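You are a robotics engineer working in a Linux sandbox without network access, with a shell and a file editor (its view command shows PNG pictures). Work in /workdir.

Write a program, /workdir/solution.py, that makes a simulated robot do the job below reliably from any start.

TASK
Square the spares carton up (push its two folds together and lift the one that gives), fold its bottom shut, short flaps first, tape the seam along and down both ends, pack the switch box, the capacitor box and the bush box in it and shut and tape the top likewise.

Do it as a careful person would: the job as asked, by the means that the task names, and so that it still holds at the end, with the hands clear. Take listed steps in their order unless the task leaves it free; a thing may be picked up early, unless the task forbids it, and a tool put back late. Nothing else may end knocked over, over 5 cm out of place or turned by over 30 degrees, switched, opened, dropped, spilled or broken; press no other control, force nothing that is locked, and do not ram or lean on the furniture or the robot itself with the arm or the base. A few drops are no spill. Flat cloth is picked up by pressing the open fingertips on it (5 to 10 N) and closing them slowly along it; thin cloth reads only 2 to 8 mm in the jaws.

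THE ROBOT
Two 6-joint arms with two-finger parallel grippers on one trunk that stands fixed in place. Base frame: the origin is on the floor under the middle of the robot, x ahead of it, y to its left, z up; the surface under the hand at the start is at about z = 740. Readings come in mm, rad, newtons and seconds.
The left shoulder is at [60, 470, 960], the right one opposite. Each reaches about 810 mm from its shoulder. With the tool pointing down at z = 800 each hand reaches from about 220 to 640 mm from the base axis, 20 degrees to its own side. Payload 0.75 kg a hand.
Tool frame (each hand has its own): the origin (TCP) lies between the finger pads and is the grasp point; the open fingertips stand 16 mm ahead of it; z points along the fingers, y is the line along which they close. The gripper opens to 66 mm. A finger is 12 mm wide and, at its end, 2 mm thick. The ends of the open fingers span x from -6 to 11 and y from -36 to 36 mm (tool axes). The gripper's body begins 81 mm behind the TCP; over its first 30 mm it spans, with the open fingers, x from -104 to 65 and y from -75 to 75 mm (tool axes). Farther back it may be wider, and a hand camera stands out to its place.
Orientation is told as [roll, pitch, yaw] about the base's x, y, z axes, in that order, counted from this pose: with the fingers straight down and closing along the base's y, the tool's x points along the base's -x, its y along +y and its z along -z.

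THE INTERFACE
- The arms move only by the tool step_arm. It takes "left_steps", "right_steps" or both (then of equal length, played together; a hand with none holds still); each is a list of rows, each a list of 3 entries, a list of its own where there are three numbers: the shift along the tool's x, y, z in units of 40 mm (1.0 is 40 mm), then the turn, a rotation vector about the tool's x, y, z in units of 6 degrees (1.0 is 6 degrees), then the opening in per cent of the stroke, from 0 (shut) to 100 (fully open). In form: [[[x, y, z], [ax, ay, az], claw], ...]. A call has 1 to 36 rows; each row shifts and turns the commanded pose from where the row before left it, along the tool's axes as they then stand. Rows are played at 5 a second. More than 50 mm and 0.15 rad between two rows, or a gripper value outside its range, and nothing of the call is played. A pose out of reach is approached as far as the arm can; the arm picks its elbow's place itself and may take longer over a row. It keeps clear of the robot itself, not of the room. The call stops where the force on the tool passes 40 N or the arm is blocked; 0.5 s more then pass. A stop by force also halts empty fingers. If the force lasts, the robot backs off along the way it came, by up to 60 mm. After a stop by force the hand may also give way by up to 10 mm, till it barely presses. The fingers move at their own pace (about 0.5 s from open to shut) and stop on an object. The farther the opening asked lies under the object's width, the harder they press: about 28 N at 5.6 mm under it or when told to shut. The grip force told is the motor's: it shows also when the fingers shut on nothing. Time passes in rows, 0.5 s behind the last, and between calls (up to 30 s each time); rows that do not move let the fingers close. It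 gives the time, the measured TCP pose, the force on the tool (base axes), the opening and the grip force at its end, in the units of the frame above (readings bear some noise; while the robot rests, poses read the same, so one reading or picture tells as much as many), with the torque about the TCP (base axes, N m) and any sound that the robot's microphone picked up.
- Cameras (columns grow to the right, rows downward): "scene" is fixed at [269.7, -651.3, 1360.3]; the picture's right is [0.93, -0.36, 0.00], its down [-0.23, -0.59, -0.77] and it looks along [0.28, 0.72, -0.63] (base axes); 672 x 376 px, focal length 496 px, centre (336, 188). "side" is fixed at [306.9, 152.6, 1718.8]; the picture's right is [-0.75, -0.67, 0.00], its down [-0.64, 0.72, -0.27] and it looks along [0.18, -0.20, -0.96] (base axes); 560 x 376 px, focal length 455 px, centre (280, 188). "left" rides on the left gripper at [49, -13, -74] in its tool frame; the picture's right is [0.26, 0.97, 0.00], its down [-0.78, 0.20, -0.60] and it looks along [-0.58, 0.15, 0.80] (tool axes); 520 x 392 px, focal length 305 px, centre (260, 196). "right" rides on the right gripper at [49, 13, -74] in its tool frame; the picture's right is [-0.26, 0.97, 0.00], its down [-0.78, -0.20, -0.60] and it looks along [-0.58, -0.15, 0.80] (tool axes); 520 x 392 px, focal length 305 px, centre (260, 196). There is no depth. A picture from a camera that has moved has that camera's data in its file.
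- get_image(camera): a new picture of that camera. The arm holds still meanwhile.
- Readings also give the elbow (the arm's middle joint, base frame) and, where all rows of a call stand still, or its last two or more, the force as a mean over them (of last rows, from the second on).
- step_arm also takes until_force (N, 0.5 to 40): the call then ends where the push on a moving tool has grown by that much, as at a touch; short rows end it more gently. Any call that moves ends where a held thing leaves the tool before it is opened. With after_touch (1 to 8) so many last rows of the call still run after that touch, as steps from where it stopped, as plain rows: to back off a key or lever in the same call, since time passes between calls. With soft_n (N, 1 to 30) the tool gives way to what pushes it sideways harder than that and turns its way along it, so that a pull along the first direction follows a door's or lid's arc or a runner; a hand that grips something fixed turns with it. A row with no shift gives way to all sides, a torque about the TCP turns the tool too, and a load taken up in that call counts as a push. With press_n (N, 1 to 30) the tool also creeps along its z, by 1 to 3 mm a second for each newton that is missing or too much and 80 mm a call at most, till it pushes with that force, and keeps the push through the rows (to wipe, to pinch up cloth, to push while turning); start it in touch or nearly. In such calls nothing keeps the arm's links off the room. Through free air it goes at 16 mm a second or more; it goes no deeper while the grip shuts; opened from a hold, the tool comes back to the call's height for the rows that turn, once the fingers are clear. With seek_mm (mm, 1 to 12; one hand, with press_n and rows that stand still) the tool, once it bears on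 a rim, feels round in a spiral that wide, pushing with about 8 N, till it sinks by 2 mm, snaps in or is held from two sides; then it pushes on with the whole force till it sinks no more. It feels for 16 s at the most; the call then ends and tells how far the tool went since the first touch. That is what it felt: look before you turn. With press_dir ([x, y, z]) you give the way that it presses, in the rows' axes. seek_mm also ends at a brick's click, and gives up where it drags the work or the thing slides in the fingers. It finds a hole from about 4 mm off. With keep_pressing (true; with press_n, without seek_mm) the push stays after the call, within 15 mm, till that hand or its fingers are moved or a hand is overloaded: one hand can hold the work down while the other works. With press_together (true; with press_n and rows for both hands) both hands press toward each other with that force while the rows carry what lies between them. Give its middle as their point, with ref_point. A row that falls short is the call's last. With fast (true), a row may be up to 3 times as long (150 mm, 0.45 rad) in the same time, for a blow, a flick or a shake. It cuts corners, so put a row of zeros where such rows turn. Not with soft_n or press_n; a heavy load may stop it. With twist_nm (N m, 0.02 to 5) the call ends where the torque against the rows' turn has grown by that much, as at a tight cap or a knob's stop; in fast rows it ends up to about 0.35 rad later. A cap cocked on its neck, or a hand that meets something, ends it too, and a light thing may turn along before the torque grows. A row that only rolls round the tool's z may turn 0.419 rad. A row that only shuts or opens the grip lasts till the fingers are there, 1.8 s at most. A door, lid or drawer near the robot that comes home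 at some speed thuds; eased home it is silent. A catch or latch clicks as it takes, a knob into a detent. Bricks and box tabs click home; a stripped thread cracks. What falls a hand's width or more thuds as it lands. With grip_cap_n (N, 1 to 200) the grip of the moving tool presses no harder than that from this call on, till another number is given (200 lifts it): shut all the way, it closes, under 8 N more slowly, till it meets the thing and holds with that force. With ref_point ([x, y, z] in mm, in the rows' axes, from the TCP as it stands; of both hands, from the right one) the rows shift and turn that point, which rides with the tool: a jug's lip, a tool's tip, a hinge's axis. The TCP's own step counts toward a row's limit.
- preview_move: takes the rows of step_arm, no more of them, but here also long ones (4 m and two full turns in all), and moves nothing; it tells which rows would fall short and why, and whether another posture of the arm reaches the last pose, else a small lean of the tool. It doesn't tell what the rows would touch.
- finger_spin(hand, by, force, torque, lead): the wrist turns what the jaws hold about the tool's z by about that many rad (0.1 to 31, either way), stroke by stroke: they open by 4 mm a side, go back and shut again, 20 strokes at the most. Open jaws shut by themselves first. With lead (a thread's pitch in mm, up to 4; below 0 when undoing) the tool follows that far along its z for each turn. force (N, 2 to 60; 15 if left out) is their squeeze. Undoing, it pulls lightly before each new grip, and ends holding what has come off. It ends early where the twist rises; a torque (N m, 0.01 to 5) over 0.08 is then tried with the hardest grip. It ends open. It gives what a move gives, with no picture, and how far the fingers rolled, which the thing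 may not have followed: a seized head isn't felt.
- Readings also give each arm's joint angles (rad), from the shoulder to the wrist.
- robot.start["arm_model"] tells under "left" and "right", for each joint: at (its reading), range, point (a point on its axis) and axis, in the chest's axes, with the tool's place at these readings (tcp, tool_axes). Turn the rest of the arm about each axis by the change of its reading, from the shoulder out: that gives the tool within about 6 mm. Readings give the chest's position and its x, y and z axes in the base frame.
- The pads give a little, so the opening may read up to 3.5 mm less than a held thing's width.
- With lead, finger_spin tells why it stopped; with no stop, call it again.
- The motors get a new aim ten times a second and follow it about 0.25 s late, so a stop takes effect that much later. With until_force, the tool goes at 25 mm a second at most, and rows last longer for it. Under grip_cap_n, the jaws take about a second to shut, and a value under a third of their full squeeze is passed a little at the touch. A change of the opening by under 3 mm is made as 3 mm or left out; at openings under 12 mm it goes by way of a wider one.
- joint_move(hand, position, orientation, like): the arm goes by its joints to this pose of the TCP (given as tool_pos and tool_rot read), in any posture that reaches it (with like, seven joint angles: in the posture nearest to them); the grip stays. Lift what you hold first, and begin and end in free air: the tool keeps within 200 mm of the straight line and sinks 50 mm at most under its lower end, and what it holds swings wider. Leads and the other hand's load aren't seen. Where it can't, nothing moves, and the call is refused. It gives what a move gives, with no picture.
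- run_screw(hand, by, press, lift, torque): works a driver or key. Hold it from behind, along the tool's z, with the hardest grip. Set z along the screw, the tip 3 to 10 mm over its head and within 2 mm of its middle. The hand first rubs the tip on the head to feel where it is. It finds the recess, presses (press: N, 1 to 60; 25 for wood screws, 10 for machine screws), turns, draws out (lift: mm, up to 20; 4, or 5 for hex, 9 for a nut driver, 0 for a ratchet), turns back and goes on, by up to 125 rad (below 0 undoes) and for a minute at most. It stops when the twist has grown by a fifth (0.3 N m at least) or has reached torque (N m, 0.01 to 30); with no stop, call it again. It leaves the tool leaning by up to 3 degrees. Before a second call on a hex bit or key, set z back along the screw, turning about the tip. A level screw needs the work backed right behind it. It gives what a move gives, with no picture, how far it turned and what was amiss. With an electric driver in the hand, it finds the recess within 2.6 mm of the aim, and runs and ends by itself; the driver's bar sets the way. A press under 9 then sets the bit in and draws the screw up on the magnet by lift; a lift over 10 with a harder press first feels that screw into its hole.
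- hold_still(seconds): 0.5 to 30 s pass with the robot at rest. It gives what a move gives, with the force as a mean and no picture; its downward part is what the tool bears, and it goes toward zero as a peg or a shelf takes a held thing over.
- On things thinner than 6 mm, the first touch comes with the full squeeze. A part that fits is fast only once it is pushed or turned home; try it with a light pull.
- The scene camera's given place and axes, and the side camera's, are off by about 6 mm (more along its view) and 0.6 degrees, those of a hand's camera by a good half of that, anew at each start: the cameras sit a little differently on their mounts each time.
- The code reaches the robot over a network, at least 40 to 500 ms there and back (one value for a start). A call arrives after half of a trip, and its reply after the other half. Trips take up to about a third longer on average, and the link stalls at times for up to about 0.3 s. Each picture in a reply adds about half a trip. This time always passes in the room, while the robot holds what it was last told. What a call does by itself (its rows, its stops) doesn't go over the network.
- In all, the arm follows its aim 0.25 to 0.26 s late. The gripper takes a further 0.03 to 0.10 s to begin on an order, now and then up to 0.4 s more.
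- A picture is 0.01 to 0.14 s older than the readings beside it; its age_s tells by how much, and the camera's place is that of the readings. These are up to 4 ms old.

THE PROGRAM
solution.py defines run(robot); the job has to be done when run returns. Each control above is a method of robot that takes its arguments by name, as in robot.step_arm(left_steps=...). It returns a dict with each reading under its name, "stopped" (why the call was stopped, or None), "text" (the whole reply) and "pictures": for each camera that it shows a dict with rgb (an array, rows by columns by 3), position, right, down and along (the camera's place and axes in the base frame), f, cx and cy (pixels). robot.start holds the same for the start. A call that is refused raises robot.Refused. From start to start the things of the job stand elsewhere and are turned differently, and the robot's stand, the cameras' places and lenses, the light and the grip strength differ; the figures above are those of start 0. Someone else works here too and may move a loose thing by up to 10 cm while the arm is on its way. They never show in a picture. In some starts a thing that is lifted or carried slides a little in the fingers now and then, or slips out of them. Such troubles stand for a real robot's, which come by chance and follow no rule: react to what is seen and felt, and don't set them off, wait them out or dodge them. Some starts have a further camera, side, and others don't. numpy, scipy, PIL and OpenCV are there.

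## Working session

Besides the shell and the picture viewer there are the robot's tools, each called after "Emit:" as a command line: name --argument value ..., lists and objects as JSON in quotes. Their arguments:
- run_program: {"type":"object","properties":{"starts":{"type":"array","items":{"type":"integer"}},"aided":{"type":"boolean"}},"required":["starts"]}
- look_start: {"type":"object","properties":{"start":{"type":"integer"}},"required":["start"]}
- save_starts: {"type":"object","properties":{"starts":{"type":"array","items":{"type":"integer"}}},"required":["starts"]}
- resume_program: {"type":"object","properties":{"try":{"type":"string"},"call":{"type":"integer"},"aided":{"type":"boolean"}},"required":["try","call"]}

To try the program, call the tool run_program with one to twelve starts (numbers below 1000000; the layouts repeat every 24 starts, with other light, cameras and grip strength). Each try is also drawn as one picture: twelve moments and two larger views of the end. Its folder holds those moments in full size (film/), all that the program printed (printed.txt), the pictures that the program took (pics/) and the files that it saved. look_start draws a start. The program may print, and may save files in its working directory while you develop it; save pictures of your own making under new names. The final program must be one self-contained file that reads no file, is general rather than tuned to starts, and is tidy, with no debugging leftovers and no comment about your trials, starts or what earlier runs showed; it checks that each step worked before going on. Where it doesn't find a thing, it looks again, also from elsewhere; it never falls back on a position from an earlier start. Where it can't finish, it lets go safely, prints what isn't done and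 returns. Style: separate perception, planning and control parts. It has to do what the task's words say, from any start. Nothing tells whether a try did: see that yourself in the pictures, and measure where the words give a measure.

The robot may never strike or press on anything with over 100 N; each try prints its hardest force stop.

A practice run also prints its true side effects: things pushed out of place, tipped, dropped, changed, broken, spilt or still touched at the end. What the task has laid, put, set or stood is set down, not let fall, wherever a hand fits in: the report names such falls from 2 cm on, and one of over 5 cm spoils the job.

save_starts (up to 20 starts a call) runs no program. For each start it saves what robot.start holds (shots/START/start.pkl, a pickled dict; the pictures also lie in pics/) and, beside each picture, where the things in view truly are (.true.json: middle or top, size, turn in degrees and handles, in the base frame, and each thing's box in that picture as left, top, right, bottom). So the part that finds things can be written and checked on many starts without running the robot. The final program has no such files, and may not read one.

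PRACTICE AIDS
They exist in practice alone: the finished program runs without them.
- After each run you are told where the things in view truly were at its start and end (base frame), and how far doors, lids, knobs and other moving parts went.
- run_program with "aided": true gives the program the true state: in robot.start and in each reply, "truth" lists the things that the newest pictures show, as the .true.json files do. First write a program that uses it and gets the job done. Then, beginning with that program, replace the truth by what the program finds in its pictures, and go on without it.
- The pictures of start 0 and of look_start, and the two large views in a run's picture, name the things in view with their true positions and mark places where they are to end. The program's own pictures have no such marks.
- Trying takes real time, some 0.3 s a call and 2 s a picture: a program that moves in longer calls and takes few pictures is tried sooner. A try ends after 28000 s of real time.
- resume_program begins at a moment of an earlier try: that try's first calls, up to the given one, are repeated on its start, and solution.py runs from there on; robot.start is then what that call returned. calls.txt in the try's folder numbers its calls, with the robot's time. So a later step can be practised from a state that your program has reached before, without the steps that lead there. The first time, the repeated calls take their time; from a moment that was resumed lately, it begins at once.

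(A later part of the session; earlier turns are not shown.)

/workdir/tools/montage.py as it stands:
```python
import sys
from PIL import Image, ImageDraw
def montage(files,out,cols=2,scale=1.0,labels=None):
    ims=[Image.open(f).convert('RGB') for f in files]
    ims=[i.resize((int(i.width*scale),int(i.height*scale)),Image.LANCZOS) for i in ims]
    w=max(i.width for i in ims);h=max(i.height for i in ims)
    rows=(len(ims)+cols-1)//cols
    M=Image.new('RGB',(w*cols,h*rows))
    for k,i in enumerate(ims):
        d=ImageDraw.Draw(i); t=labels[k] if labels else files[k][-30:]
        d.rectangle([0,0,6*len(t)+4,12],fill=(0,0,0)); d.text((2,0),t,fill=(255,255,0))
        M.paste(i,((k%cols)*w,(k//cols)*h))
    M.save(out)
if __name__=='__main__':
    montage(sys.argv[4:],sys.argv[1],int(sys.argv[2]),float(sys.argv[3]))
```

View /workdir/view/a.png

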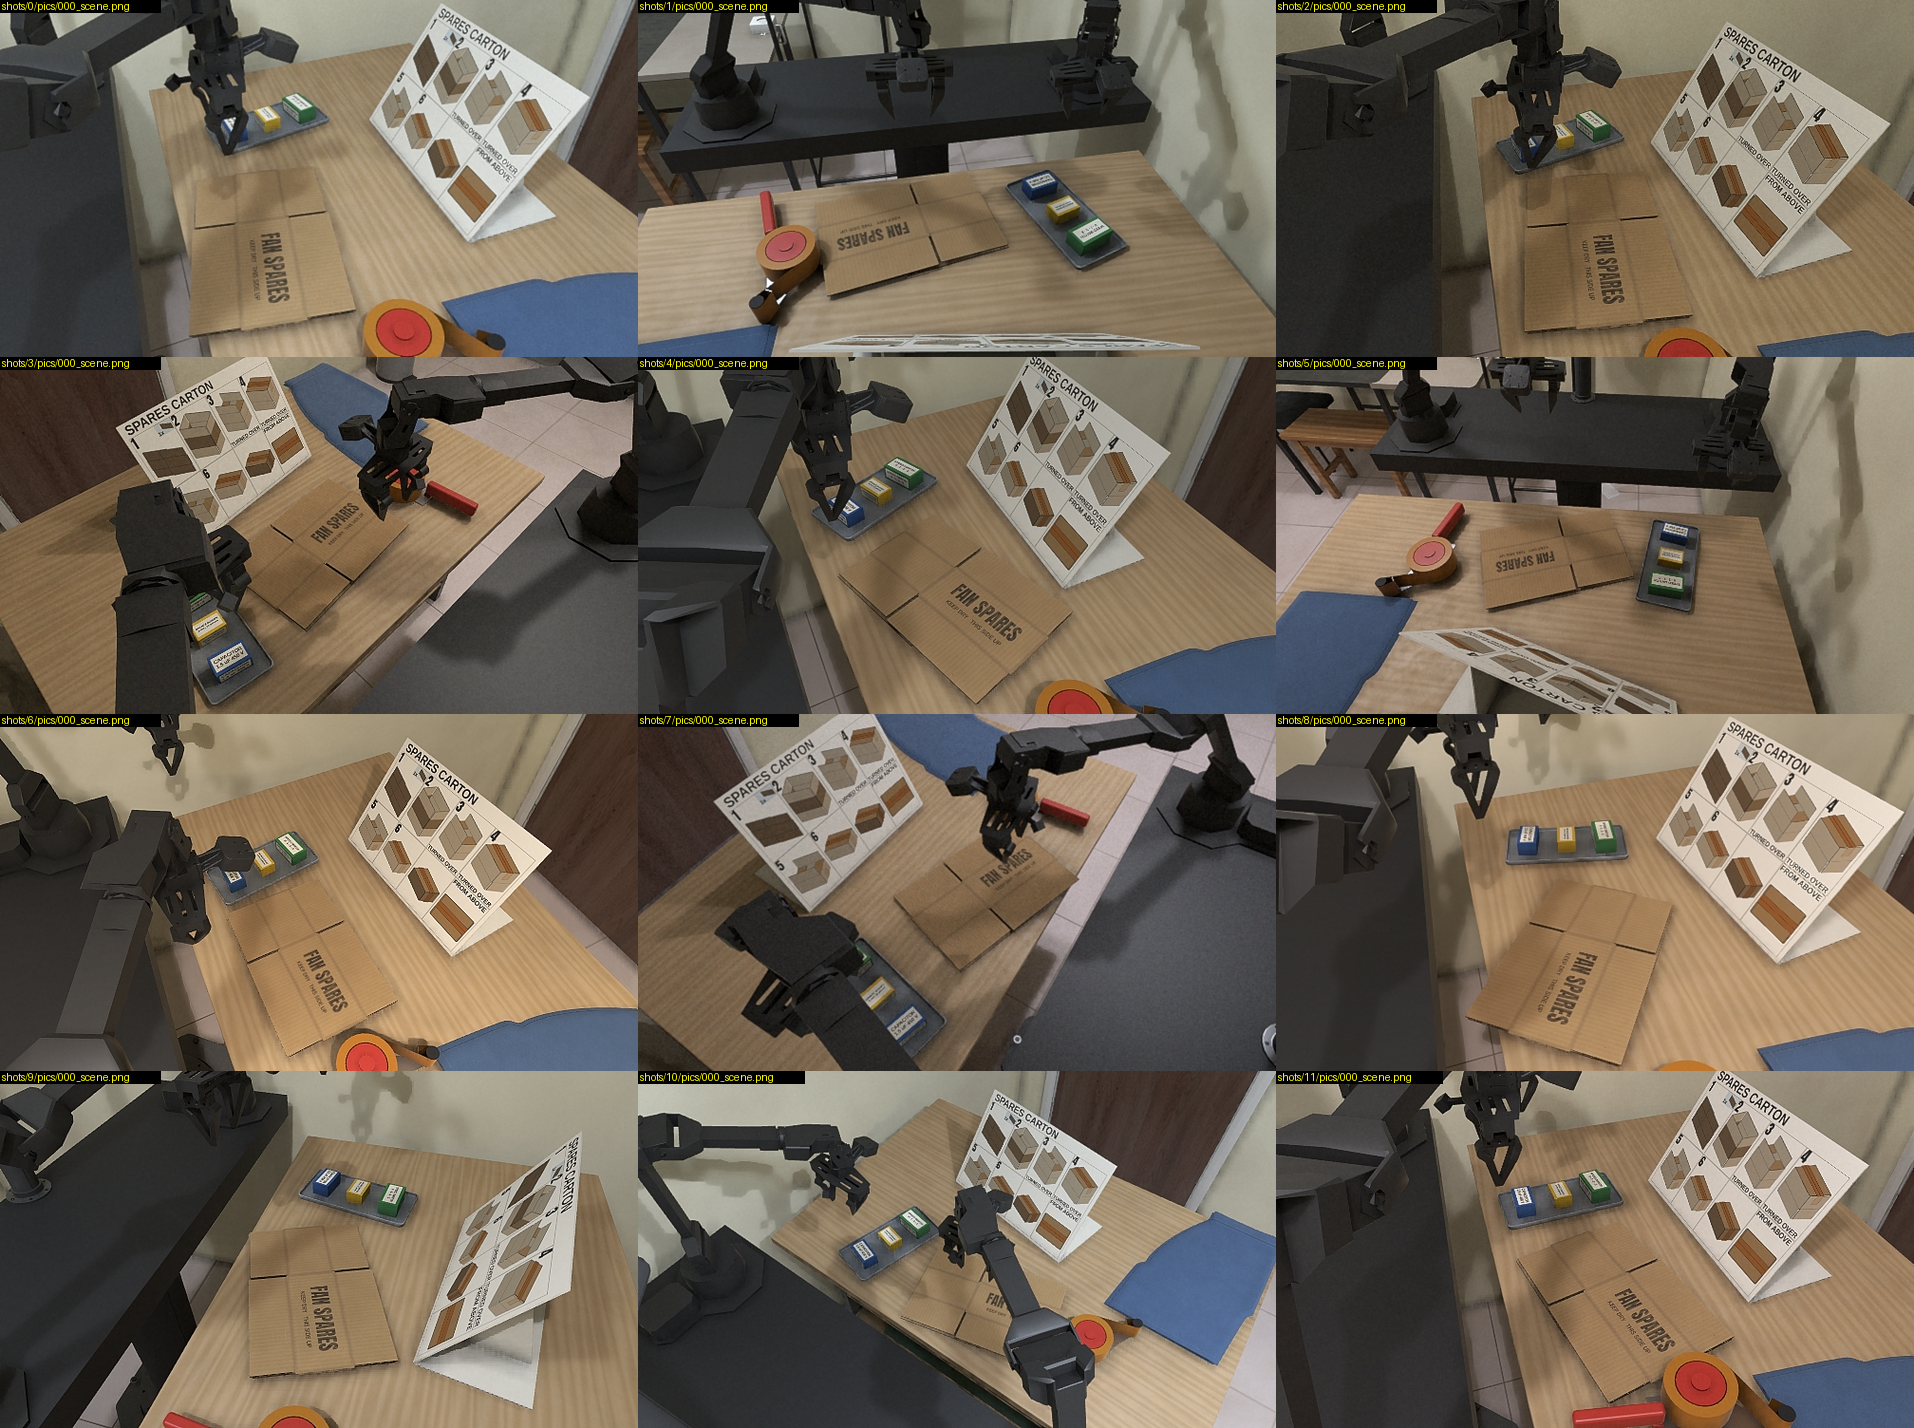

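View /workdir/view/b.png

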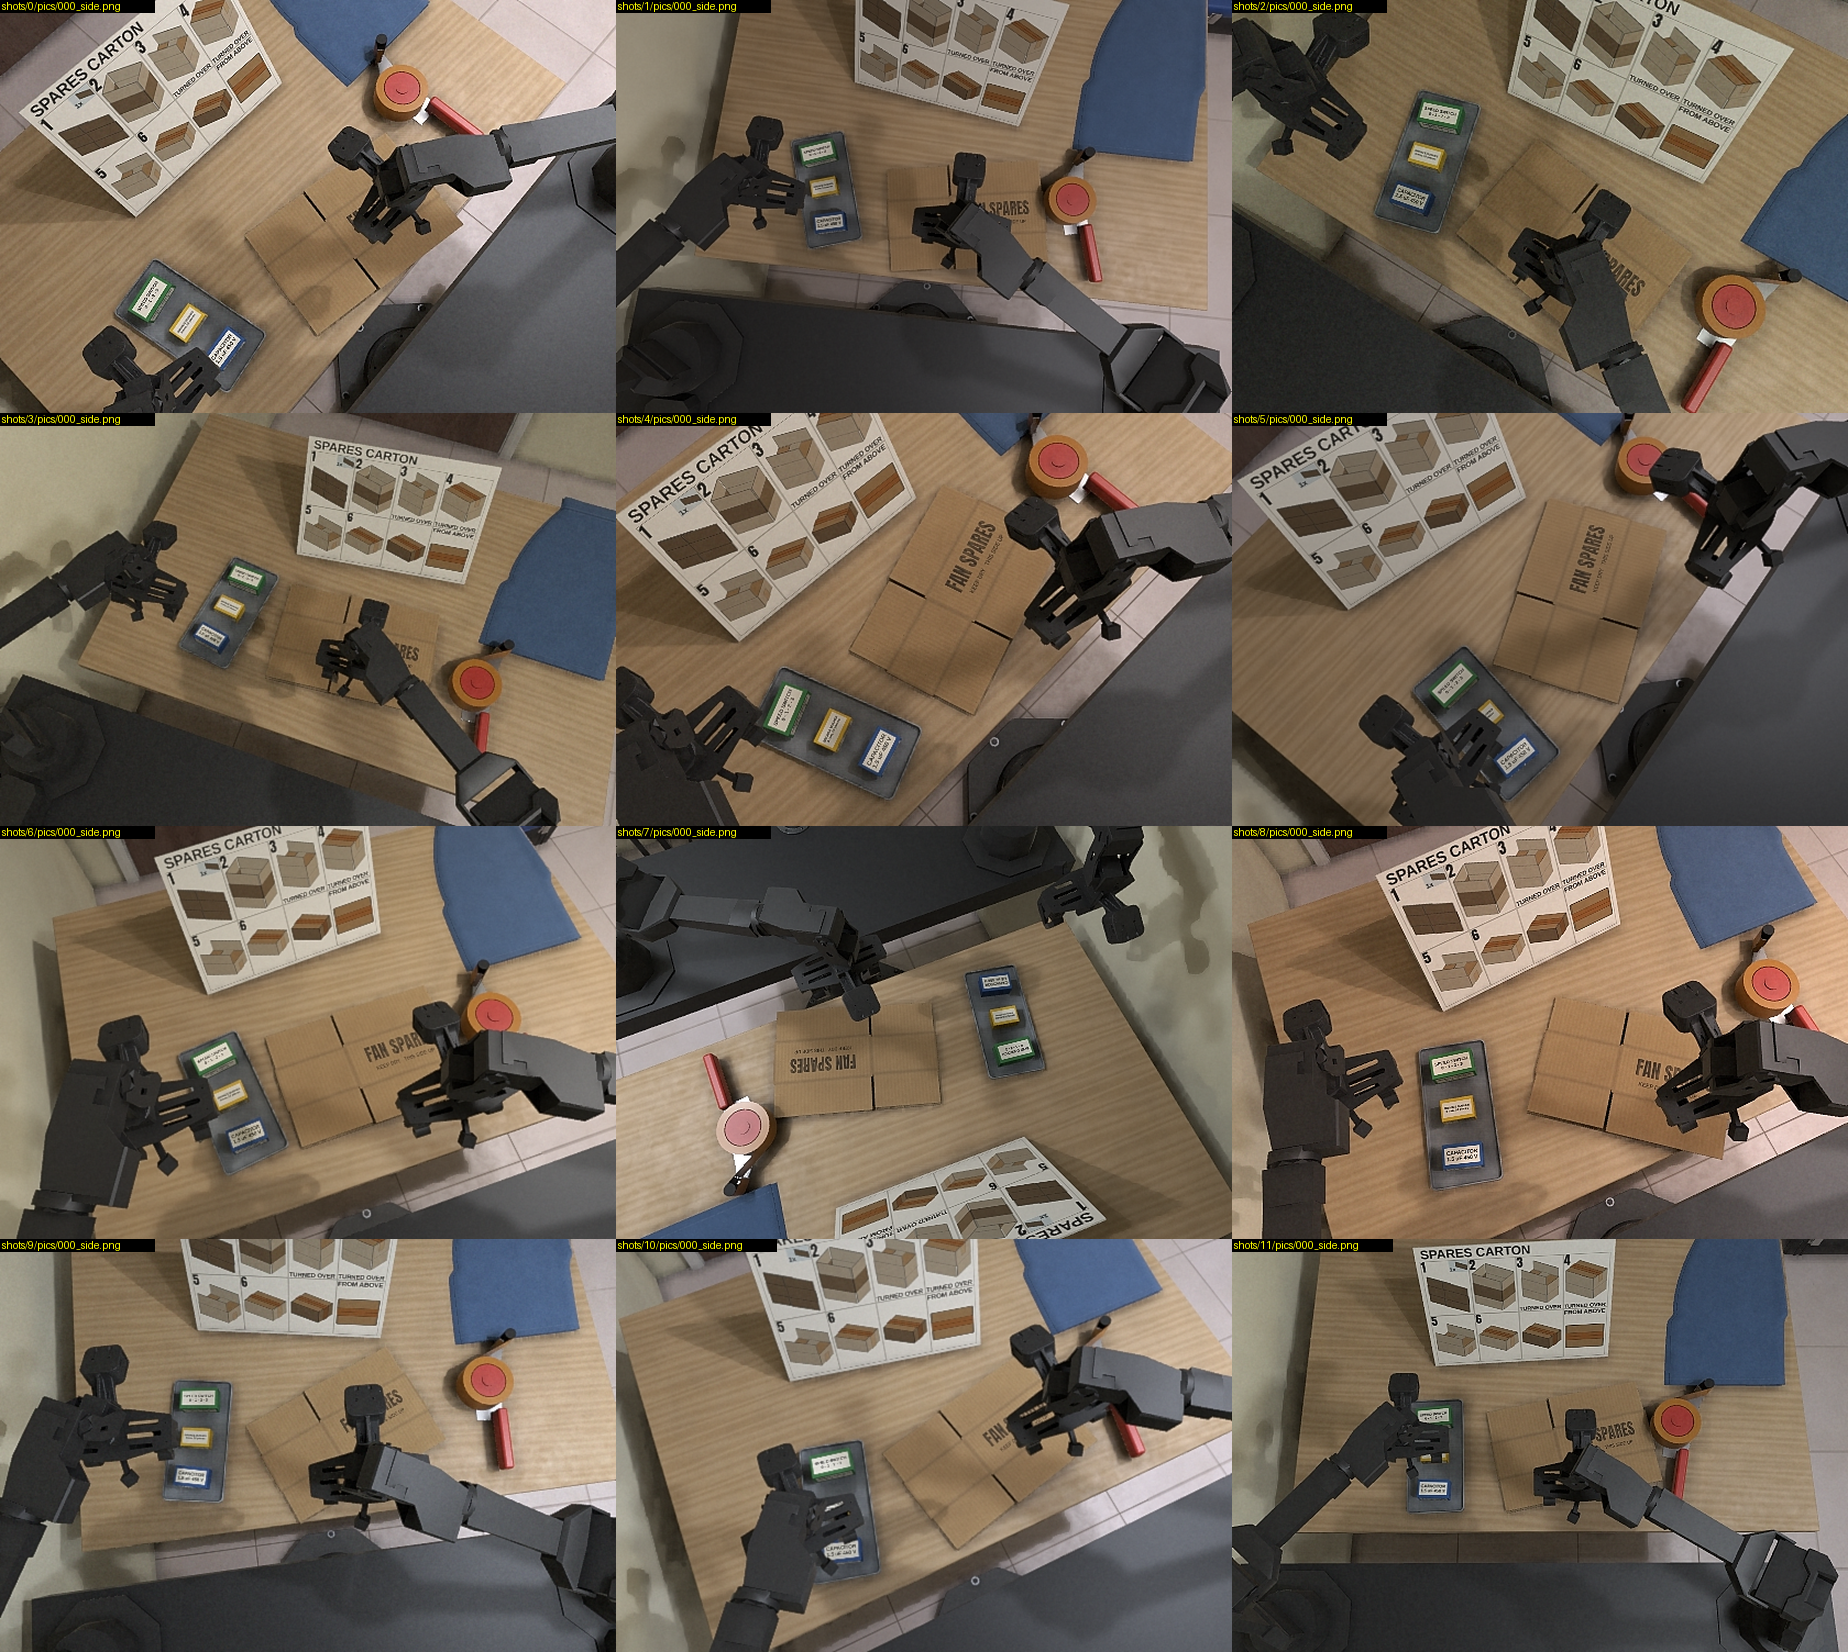

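View /workdir/view/c.png

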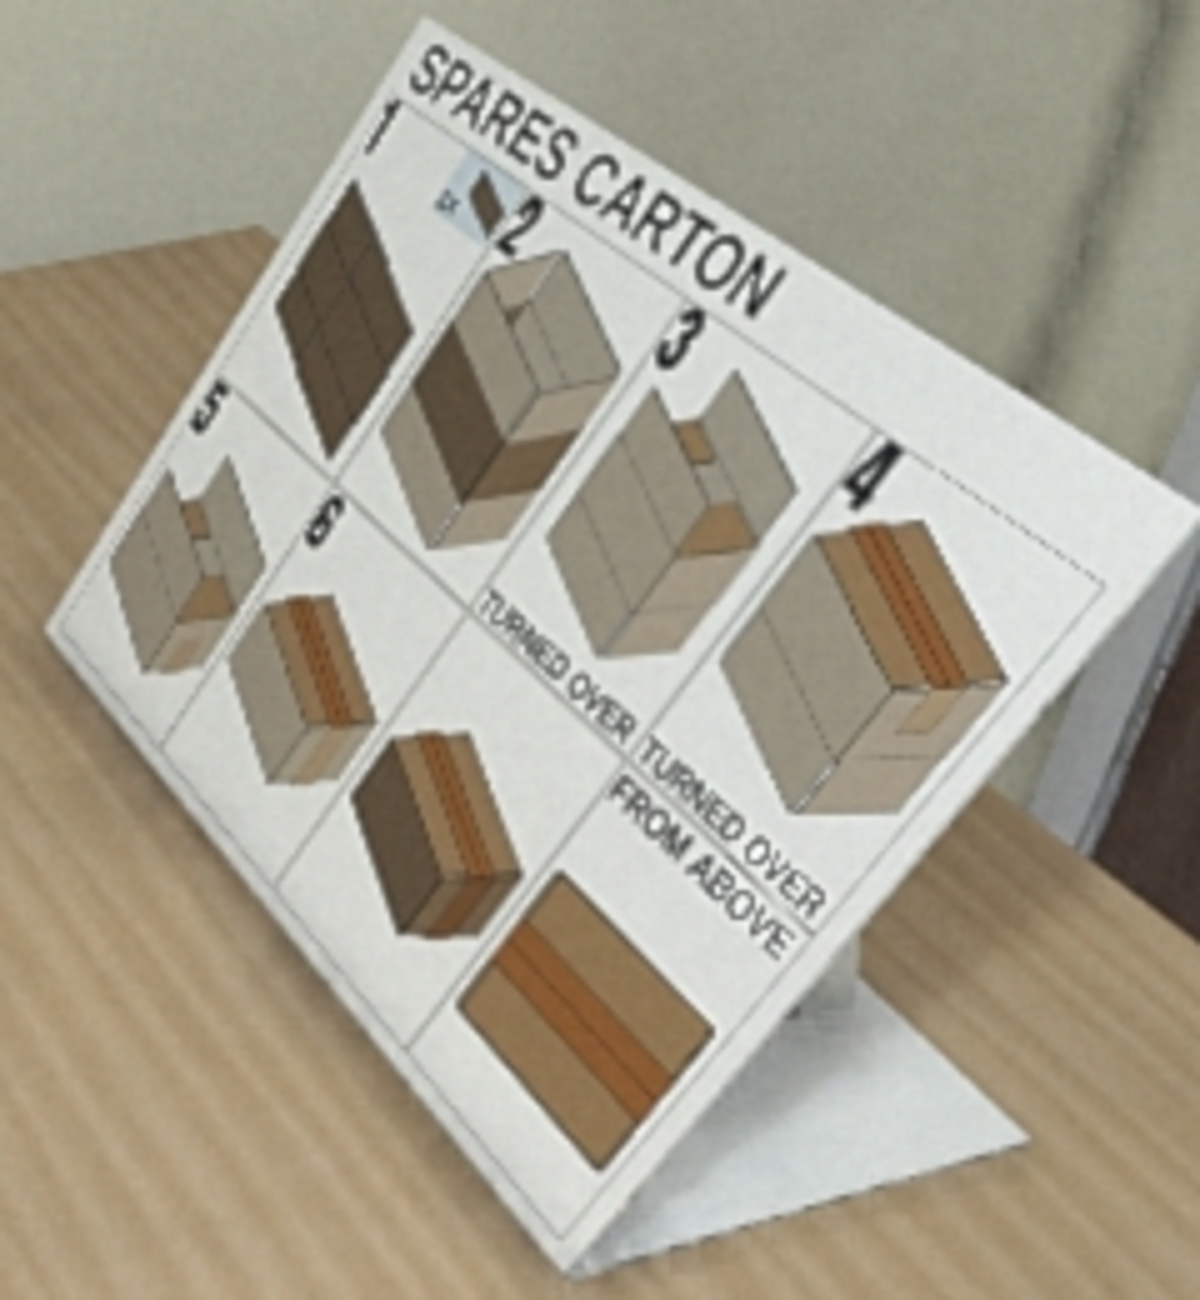

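```bash
cd /workdir; python3 - <<'E'
import json,glob,pickle,numpy as np
names=set()
for s in range(24):
    T={}
    for f in glob.glob(f'shots/{s}/pics/*.true.json'):
        for t in json.load(open(f))['things']:
            T[t['name']]=t; names.add(t['name'])
    d=pickle.load(open(f'shots/{s}/start.pkl','rb'))
    c=T['spares carton']
    def g(n):
        t=T.get(n); 
        return (t['centre'][:2],t['yaw']) if t else None
    print(s,c['centre'],c['size'],c['yaw'],'tray',g('spares tray'),'side' in d, d['scene']['position'],int(d['scene']['f']),d['chest position'])
    print('    ',[ (T[n]['centre'][:2],T[n]['size'],T[n]['yaw']) for n in ['switch box','capacitor box','bush box']], d['left_tool_pos'],d['right_tool_pos'])
print(names)
E
```

```text
Traceback (most recent call last):
  File "<stdin>", line 13, in <module>
KeyError: 'scene'
```

```bash
cd /workdir; python3 - <<'E'
import json,glob,pickle,numpy as np
names=set()
for s in range(24):
    T={}
    for f in glob.glob(f'shots/{s}/pics/*.true.json'):
        for t in json.load(open(f))['things']:
            T[t['name']]=t; names.add(t['name'])
    d=pickle.load(open(f'shots/{s}/start.pkl','rb'))
    c=T['spares carton']
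    def g(n):
        t=T.get(n); 
        return (t['centre'][:2],t['yaw']) if t else None
    P=d['pictures']
    print(s,c['centre'],c['size'],c['yaw'],'tray',g('spares tray'),'side' in P, P['scene']['position'],int(P['scene']['f']),d['chest position'])
    print('    ',[ (T[n]['centre'][:2],T[n]['yaw']) for n in ['switch box','capacitor box','bush box']], d['left_tool_pos'],d['right_tool_pos'], d['arm_model']['left']['point'][1])
print(names)
E
```

```text
0 [401.0, -5.0, 742.0] [220.0, 96.0, 4.0] -101.0 tray ([498.0, 269.0], -81.0) True [ 269.7 -651.3 1360.3] 495 [-0.2, -0.0, 960.0]
     [([582.0, 282.0], -78.0), ([415.0, 256.0], -85.0), ([498.0, 269.0], -81.0)] [380.2, 316.6, 999.0] [341.8, -83.1, 983.7] [60.0, 470.0, 0.0]
1 [402.0, 4.0, 742.0] [220.0, 96.0, 4.0] -81.0 tray ([442.0, 267.0], -73.0) True [1027.3  -72.  1416. ] 438 [-0.1, -0.0, 960.1]
     [([524.0, 292.0], -69.0), ([361.0, 242.0], -76.0), ([442.0, 267.0], -73.0)] [372.0, 301.5, 967.7] [348.7, -41.7, 989.4] [60.0, 470.0, 0.0]
2 [448.0, 25.0, 742.0] [220.0, 96.0, 4.0] -98.0 tray None True [ 283.8 -633.2 1351.1] 500 [0.1, -0.1, 960.1]
     [([522.0, 293.0], -72.0), ([357.0, 250.0], -79.0), ([439.0, 272.0], -75.0)] [350.8, 281.9, 1073.7] [344.9, -68.9, 969.8] [60.0, 470.0, 0.0]
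3 [493.0, 34.0, 742.0] [220.0, 96.0, 4.0] -85.0 tray ([490.0, 267.0], -98.0) True [  42.6  404.4 1516.3] 459 [-0.2, 0.1, 959.9]
     [([574.0, 256.0], -94.0), ([405.0, 278.0], -101.0), ([490.0, 267.0], -98.0)] [339.1, 315.0, 1042.2] [344.7, -68.1, 970.5] [60.0, 470.0, 0.0]Traceback (most recent call last):
  File "<stdin>", line 9, in <module>
KeyError: 'spares carton'
```

```bash
cd /workdir; python3 - <<'E'
import json,glob,pickle,numpy as np
names=set()
for s in range(24):
    T={}
    for f in glob.glob(f'shots/{s}/pics/*.true.json'):
        for t in json.load(open(f))['things']:
            T[t['name']]=t; names.add(t['name'])
    d=pickle.load(open(f'shots/{s}/start.pkl','rb'))
    def g(n):
        t=T.get(n); 
        return ([int(v) for v in t['centre'][:2]],int(t['yaw'])) if t else None
    P=d['pictures']
    bw=T['spares carton back wall']; lw=T['spares carton left wall']
    a=np.array(bw['pivot']); ax=bw['axis']
    u=np.array([ax[1],-ax[0]]); 
    print(s,'mid',np.round(a[:2]+u*185),'yaw',round(np.degrees(np.arctan2(-ax[1],-ax[0]))),bw['now'],'tray',g('spares tray'),'side' in P, P['scene']['position'].round(),int(P['scene']['f']),[g(n) for n in ['switch box','capacitor box','bush box']],np.round(d['left_tool_pos']),np.round(d['right_tool_pos']))
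print(names)
E
```

```text
0 mid [386. -79.] yaw -12 178.0 tray ([498, 269], -81) True [ 270. -651. 1360.] 495 [([582, 282], -78), ([415, 256], -85), ([498, 269], -81)] [380. 317. 999.] [342. -83. 984.]
1 mid [413. -70.] yaw 9 178.0 tray ([442, 267], -73) True [1027.  -72. 1416.] 438 [([524, 292], -69), ([361, 242], -76), ([442, 267], -73)] [372. 302. 968.] [349. -42. 989.]
2 mid [439. -49.] yaw -9 178.0 tray None True [ 284. -633. 1351.] 500 [([522, 293], -72), ([357, 250], -79), ([439, 272], -75)] [ 351.  282. 1074.] [345. -69. 970.]
3 mid [499. -40.] yaw 5 178.0 tray ([490, 267], -98) True [  43.  404. 1516.] 459 [([574, 256], -94), ([405, 278], -101), ([490, 267], -98)] [ 339.  315. 1042.] [345. -68. 970.]
4 mid [462. -50.] yaw 18 178.0 tray ([435, 272], -68) True [ 211. -556. 1446.] 508 [([514, 303], -65), ([357, 240], -72), ([435, 272], -68)] [ 441.  369. 1048.] [ 285.  -41. 1038.]
5 mid [439. -14.] yaw 19 178.0 tray ([439, 288], -101) True [1022.  138. 1498.] 384 [([523, 272], -97), ([356, 304], -104), ([439, 288], -101)] [390. 360. 981.] [ 285.  -46. 1070.]
6 mid [473. -23.] yaw 1 178.0 tray ([483, 260], -82) True [ 311. -420. 1542.] 428 [([567, 272], -79), ([398, 249], -86), ([483, 260], -82)] [ 349.  323. 1069.] [ 286.  -28. 1016.]
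7 mid [414. -68.] yaw -18 178.0 tray ([460, 281], -102) True [ 153.  461. 1578.] 455 [([544, 264], -98), ([377, 298], -105), ([460, 281], -102)] [ 407.  374. 1034.] [351. -22. 982.]
8 mid [418. -60.] yaw -37 178.0 tray ([481, 274], -104) True [ 265. -613. 1369.] 499 [([563, 254], -100), ([398, 294], -107), ([481, 274], -104)] [ 464.  378. 1015.] [ 286.  -31. 1065.]
9 mid [434. -30.] yaw 22 178.0 tray ([459, 289], -100) True [ 593. -569. 1397.] 463 [([543, 274], -97), ([376, 304], -104), ([459, 289], -100)] [ 382.  306. 1059.] [ 287.  -14. 1063.]
10 mid [429. -67.] yaw 13 178.0 tray ([437, 260], -105) True [-144. -394. 1840.] 516 [([519, 239], -101), ([355, 282], -108), ([437, 260], -105)] [341. 291. 971.] [ 342.  -84. 1014.]
11 mid [453. -89.] yaw 12 178.0 tray ([429, 230], -88) True [ 238. -629. 1401.] 496 [([514, 233], -84), ([344, 226], -91), ([429, 230], -88)] [ 356.  218. 1012.] [ 279.  -76. 1060.]
12 mid [410. -40.] yaw -24 178.0 tray ([437, 271], -87) True [  58.  388. 1619.] 451 [([522, 276], -83), ([352, 266], -90), ([437, 271], -87)] [ 395.  381. 1036.] [349. -43. 993.]
13 mid [482. -72.] yaw 3 178.0 tray ([454, 277], -100) True [ 364. -441. 1571.] 426 [([538, 262], -97), ([370, 292], -103), ([454, 277], -100)] [ 345.  295. 1038.] [ 286.  -27. 1038.]
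14 mid [404. -59.] yaw -14 178.0 tray ([463, 295], -113) True [ 893.  417. 1478.] 412 [([542, 263], -109), ([385, 328], -116), ([463, 295], -113)] [ 410.  288. 1027.] [ 287.  -18. 1052.]
15 mid [402. -54.] yaw -8 178.0 tray ([501, 274], -100) True [  63. -865. 1596.] 516 [([585, 260], -97), ([418, 289], -103), ([501, 274], -100)] [ 432.  292. 1012.] [ 344.  -70. 1008.]
16 mid [487. -75.] yaw -6 178.0 tray ([435, 252], -87) True [ 120. -516. 1447.] 516 [([520, 256], -84), ([350, 247], -91), ([435, 252], -87)] [402. 248. 990.] [ 284.  -49. 1055.]
17 mid [460. -53.] yaw 12 178.0 tray ([428, 254], -85) True [1077.  175. 1352.] 447 [([513, 260], -82), ([343, 247], -89), ([428, 254], -85)] [ 375.  268. 1022.] [341. -89. 993.]
18 mid [410. -49.] yaw -22 178.0 tray ([447, 315], -105) True [ 594. -505. 1502.] 466 [([529, 293], -101), ([364, 336], -108), ([447, 315], -105)] [395. 401. 984.] [346. -63. 985.]
19 mid [401. -20.] yaw -23 178.0 tray ([454, 291], -87) True [ 282. -774. 1739.] 516 [([539, 296], -83), ([369, 286], -90), ([454, 291], -87)] [ 327.  323. 1045.] [ 287.   -9. 1042.]
20 mid [452. -33.] yaw 23 178.0 tray ([435, 287], -87) True [ -81. -384. 1842.] 516 [([520, 290], -84), ([350, 283], -91), ([435, 287], -87)] [ 422.  419. 1039.] [349. -43. 990.]
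21 mid [453. -45.] yaw 0 178.0 tray ([452, 285], -90) True [  18.  426. 1522.] 516 [([537, 285], -87), ([367, 285], -93), ([452, 285], -90)] [ 379.  297. 1046.] [352.  -8. 996.]
22 mid [453. -45.] yaw 0 178.0 tray ([452, 285], -90) True [ 894.  496. 1380.] 478 [([537, 285], -87), ([367, 285], -93), ([452, 285], -90)] [ 398.  318. 1011.] [ 349.  -45. 1031.]
23 mid [453. -45.] yaw 0 178.0 tray ([452, 285], -90) True [ 301. -613. 1376.] 441 [([537, 285], -87), ([367, 285], -93), ([452, 285], -90)] [ 411.  324. 1046.] [344. -73. 965.]
{'spares carton inside', 'red tape gun', 'capacitor box', 'spares carton right top flap', 'spares carton left top flap', 'spares carton right bottom flap', 'spares carton left wall', 'spares tray', 'spares carton front bottom flap', 'spares carton back wall', 'leaflet', 'bush box', 'spares carton back bottom flap', 'switch box', 'spares carton back top flap', 'spares carton', 'spares carton front top flap', 'spares carton right wall', 'spares carton left bottom flap'}
```

```bash
cd /workdir; python3 - <<'E'
import json,glob,pickle,numpy as np
for s in range(24):
    T={}
    for f in glob.glob(f'shots/{s}/pics/*.true.json'):
        for t in json.load(open(f))['things']:
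            T[t['name']]=t
    for n in ['red tape gun','leaflet']:
        if n in T: print(s,{k:v for k,v in T[n].items() if k!='box'})
    if s==21:
        for n,t in T.items(): print(t)
E
python3 tools/montage.py view/a.png 2 1.4 shots/21/pics/000_scene.png shots/22/pics/000_scene.png shots/23/pics/000_scene.png shots/21/pics/000_side.png
```

```text
1 {'name': 'red tape gun', 'centre': [435.0, -321.0, 769.0], 'size': [307.0, 125.0, 58.0], 'yaw': 13.0, 'tilt': 0, 'foot_top_z': [740.0, 798.0], 'handles': [[348.0, -359.0, 769.0]]}
3 {'name': 'red tape gun', 'centre': [452.0, -335.0, 769.0], 'size': [307.0, 125.0, 58.0], 'yaw': 6.0, 'tilt': 0, 'foot_top_z': [740.0, 798.0], 'handles': [[360.0, -362.0, 769.0]]}
5 {'name': 'red tape gun', 'centre': [462.0, -311.0, 769.0], 'size': [307.0, 125.0, 58.0], 'yaw': -11.0, 'tilt': 0, 'foot_top_z': [740.0, 798.0], 'handles': [[367.0, -309.0, 769.0]]}
6 {'name': 'red tape gun', 'centre': [436.0, -309.0, 769.0], 'size': [307.0, 125.0, 58.0], 'yaw': 13.0, 'tilt': 0, 'foot_top_z': [740.0, 798.0], 'handles': [[349.0, -347.0, 769.0]]}
7 {'name': 'red tape gun', 'centre': [445.0, -343.0, 769.0], 'size': [307.0, 125.0, 58.0], 'yaw': 3.0, 'tilt': 0, 'foot_top_z': [740.0, 798.0], 'handles': [[352.0, -365.0, 769.0]]}
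10 {'name': 'red tape gun', 'centre': [437.0, -330.0, 769.0], 'size': [307.0, 125.0, 58.0], 'yaw': -11.0, 'tilt': 0, 'foot_top_z': [740.0, 798.0], 'handles': [[342.0, -330.0, 769.0]]}
12 {'name': 'red tape gun', 'centre': [436.0, -342.0, 769.0], 'size': [307.0, 125.0, 58.0], 'yaw': 3.0, 'tilt': 0, 'foot_top_z': [740.0, 798.0], 'handles': [[343.0, -364.0, 769.0]]}
12 {'name': 'leaflet', 'centre': [769.0, -49.0, 873.0], 'size': [420.0, 193.0, 265.0], 'yaw': -75.0, 'tilt': 0, 'foot_top_z': [740.0, 1005.0]}
17 {'name': 'red tape gun', 'centre': [427.0, -307.0, 769.0], 'size': [307.0, 125.0, 58.0], 'yaw': -4.0, 'tilt': 0, 'foot_top_z': [740.0, 798.0], 'handles': [[332.0, -318.0, 769.0]]}
18 {'name': 'red tape gun', 'centre': [433.0, -399.0, 769.0], 'size': [307.0, 125.0, 58.0], 'yaw': 2.0, 'tilt': 0, 'foot_top_z': [740.0, 798.0], 'handles': [[340.0, -419.0, 769.0]]}
18 {'name': 'leaflet', 'centre': [706.0, -72.0, 873.0], 'size': [420.0, 193.0, 265.0], 'yaw': -98.0, 'tilt': 0, 'foot_top_z': [740.0, 1005.0]}
20 {'name': 'red tape gun', 'centre': [460.0, -305.0, 769.0], 'size': [307.0, 125.0, 58.0], 'yaw': 14.0, 'tilt': 1, 'foot_top_z': [739.0, 800.0], 'handles': [[373.0, -345.0, 770.0]]}
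21 {'name': 'leaflet', 'centre': [742.0, -45.0, 873.0], 'size': [420.0, 193.0, 265.0], 'yaw': -90.0, 'tilt': 0, 'foot_top_z': [740.0, 1005.0]}
{'name': 'spares carton', 'centre': [452.0, 30.0, 742.0], 'size': [220.0, 96.0, 4.0], 'yaw': -90.0, 'tilt': 0, 'foot_top_z': [740.0, 743.0], 'box': [111, 8, 118, 97]}
{'name': 'switch box', 'centre': [537.0, 285.0, 762.0], 'size': [80.0, 46.0, 36.0], 'yaw': -87.0, 'tilt': 0, 'foot_top_z': [744.0, 780.0], 'box': [185, 131, 252, 185]}
{'name': 'spares carton inside', 'top': [410.0, 30.0, 818.0], 'size': [208.0, 138.0], 'yaw': -90.0}
{'name': 'capacitor box', 'centre': [367.0, 285.0, 761.0], 'size': [70.0, 42.0, 34.0], 'yaw': -93.0, 'tilt': 0, 'foot_top_z': [744.0, 778.0], 'box': [215, 0, 295, 56]}
{'name': 'bush box', 'centre': [452.0, 285.0, 759.0], 'size': [60.0, 40.0, 30.0], 'yaw': -90.0, 'tilt': 0, 'foot_top_z': [744.0, 774.0], 'box': [206, 70, 264, 124]}
{'name': 'spares carton front bottom flap', 'centre': [366.0, 30.0, 742.0], 'handles': [[336.0, 66.0, 742.0]], 'moves': 'turns', 'axis': [0.0, 1.0, 0.0], 'pivot': [404.0, 30.0, 742.0], 'now': 0.0, 'shut_open': [90.0, 0.0]}
{'name': 'spares carton left bottom flap', 'centre': [370.0, 65.0, 748.0], 'handles': [[340.0, 41.0, 749.0]], 'moves': 'turns', 'axis': [0.0, -1.0, 0.03], 'pivot': [408.0, 65.0, 748.0], 'now': 0.0, 'shut_open': [90.0, 0.0], 'box': [68, 0, 113, 14]}
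{'name': 'spares carton back bottom flap', 'centre': [366.0, -120.0, 751.0], 'handles': [[336.0, -156.0, 751.0]], 'moves': 'turns', 'axis': [0.0, -1.0, 0.0], 'pivot': [404.0, -120.0, 751.0], 'now': 0.0, 'shut_open': [90.0, 0.0]}
{'name': 'spares carton left wall', 'centre': [452.0, 65.0, 748.0], 'moves': 'turns', 'axis': [-1.0, 0.0, 0.0], 'pivot': [452.0, -10.0, 749.0], 'now': 2.0, 'shut_open': [90.0, 0.0], 'box': [0, 0, 116, 95]}
{'name': 'spares carton back wall', 'centre': [452.0, -120.0, 751.0], 'moves': 'turns', 'axis': [-1.0, 0.0, 0.0], 'pivot': [453.0, -230.0, 749.0], 'now': 178.0, 'shut_open': [90.0, 0.0]}
{'name': 'spares tray', 'centre': [452.0, 285.0, 746.0], 'size': [130.0, 270.0, 12.0], 'yaw': -90.0, 'tilt': 0, 'foot_top_z': [740.0, 752.0], 'box': [169, 0, 326, 193]}
{'name': 'spares carton left top flap', 'centre': [535.0, 65.0, 748.0], 'handles': [[565.0, 65.0, 748.0]], 'moves': 'turns', 'axis': [0.0, 1.0, -0.03], 'pivot': [497.0, 65.0, 748.0], 'now': 0.0, 'shut_open': [90.0, 0.0], 'box': [0, 64, 111, 118]}
{'name': 'spares carton front top flap', 'centre': [539.0, 30.0, 742.0], 'handles': [[569.0, 30.0, 742.0]], 'moves': 'turns', 'axis': [0.0, -1.0, 0.0], 'pivot': [501.0, 30.0, 742.0], 'now': 0.0, 'shut_open': [90.0, 0.0]}
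{'name': 'spares carton back top flap', 'centre': [539.0, -120.0, 751.0], 'handles': [[569.0, -120.0, 751.0]], 'moves': 'turns', 'axis': [0.0, 1.0, 0.0], 'pivot': [501.0, -120.0, 751.0], 'now': 0.0, 'shut_open': [90.0, 0.0]}
{'name': 'leaflet', 'centre': [742.0, -45.0, 873.0], 'size': [420.0, 193.0, 265.0], 'yaw': -90.0, 'tilt': 0, 'foot_top_z': [740.0, 1005.0], 'box': [0, 200, 129, 392]}
22 {'name': 'red tape gun', 'centre': [472.0, -375.0, 769.0], 'size': [307.0, 125.0, 58.0], 'yaw': 0.0, 'tilt': 1, 'foot_top_z': [739.0, 800.0], 'handles': [[379.0, -392.0, 770.0]]}
22 {'name': 'leaflet', 'centre': [742.0, -45.0, 873.0], 'size': [420.0, 193.0, 265.0], 'yaw': -90.0, 'tilt': 0, 'foot_top_z': [740.0, 1005.0]}
```

View /workdir/view/a.png

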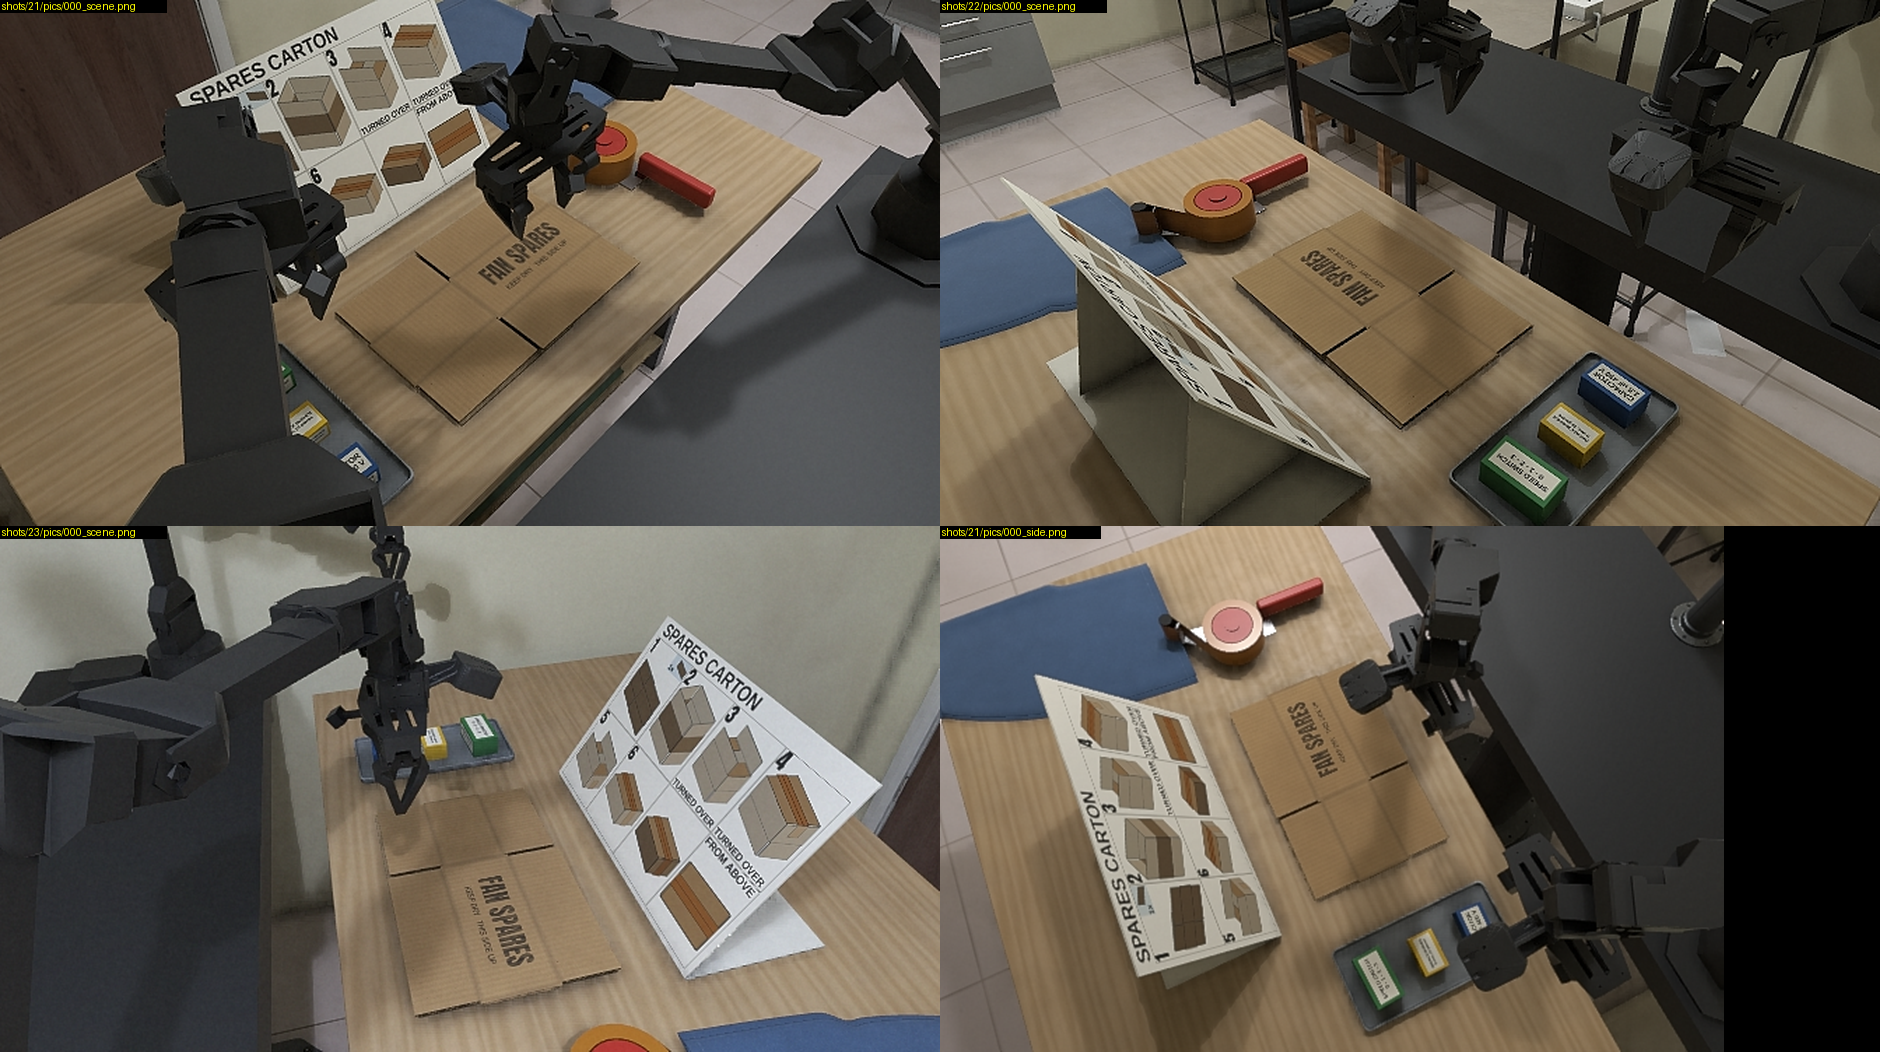

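```bash
cd /workdir; cat > solution.py <<'E'
import numpy as np, json, time, os
from scipy.spatial.transform import Rotation as Rot
R0=np.diag([-1.,1.,-1.])
def rpy2R(r): return Rot.from_euler('xyz',r).as_matrix()@R0
def R2rpy(R): return Rot.from_matrix(R@R0).as_euler('xyz')
def rows(p0,Ra,p1,Rb,claw,mm=30,rad=0.12):
    rv=Rot.from_matrix(Ra.T@Rb).as_rotvec()
    n=int(max(1,np.ceil(np.linalg.norm(p1-p0)/mm),np.ceil(np.linalg.norm(rv)/rad)))
    out=[];R=Ra.copy()
    for i in range(n):
        out.append([list(R.T@(p1-p0)/n/40),list(np.degrees(rv/n)/6),claw])
        R=R@Rot.from_rotvec(rv/n).as_matrix()
    return out
def run(robot):
    s=robot.start
    print(os.getcwd(), [m for m in dir(robot) if not m.startswith('_')])
    print(s.keys())
    print(json.dumps(s.get('truth'))[:600])
    p=np.array(s['right_tool_pos']);R=rpy2R(s['right_tool_rot'])
    def go(p1,r1,claw=100):
        nonlocal p,R
        p1=np.array(p1,float);R1=rpy2R(np.radians(r1))
        t=time.time()
        r=robot.step_arm(right_steps=rows(p,R,p1,R1,claw))
        p,R=p1,R1
        print('cmd',p1,r1,'got',r['right_tool_pos'],np.degrees(r['right_tool_rot']).round(1),r['right_contact_force'],r['t'],r['stopped'],list(r.get('pictures',{})),time.time()-t)
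        return r
    r=go([420,-375,950],[0,0,0]); print(r['text']); print(r.keys())
    for k in range(3):
        r=go([420,-375,950],[0,0,0])
    r=robot.get_image(camera='right'); print(r['text']); print(r.keys())
    robot.get_image(camera='side')
    robot.get_image(camera='scene')
    go([520,-375,880],[0,0,0]); robot.get_image(camera='right')
    go([560,-375,860],[0,25,0]); robot.get_image(camera='right')
    go([570,-440,840],[0,0,90]); robot.get_image(camera='right')
    go([570,-440,900],[0,0,0])
    go([570,-320,840],[0,0,-90]); robot.get_image(camera='right')
    go([440,-375,860],[0,25,0]); robot.get_image(camera='right')
    print(robot.preview_move(right_steps=[[[-10,0,0],[0,0,0],100]])['text'])
    print(json.dumps(r.get('truth')))
E
```

```text
(no output)
```

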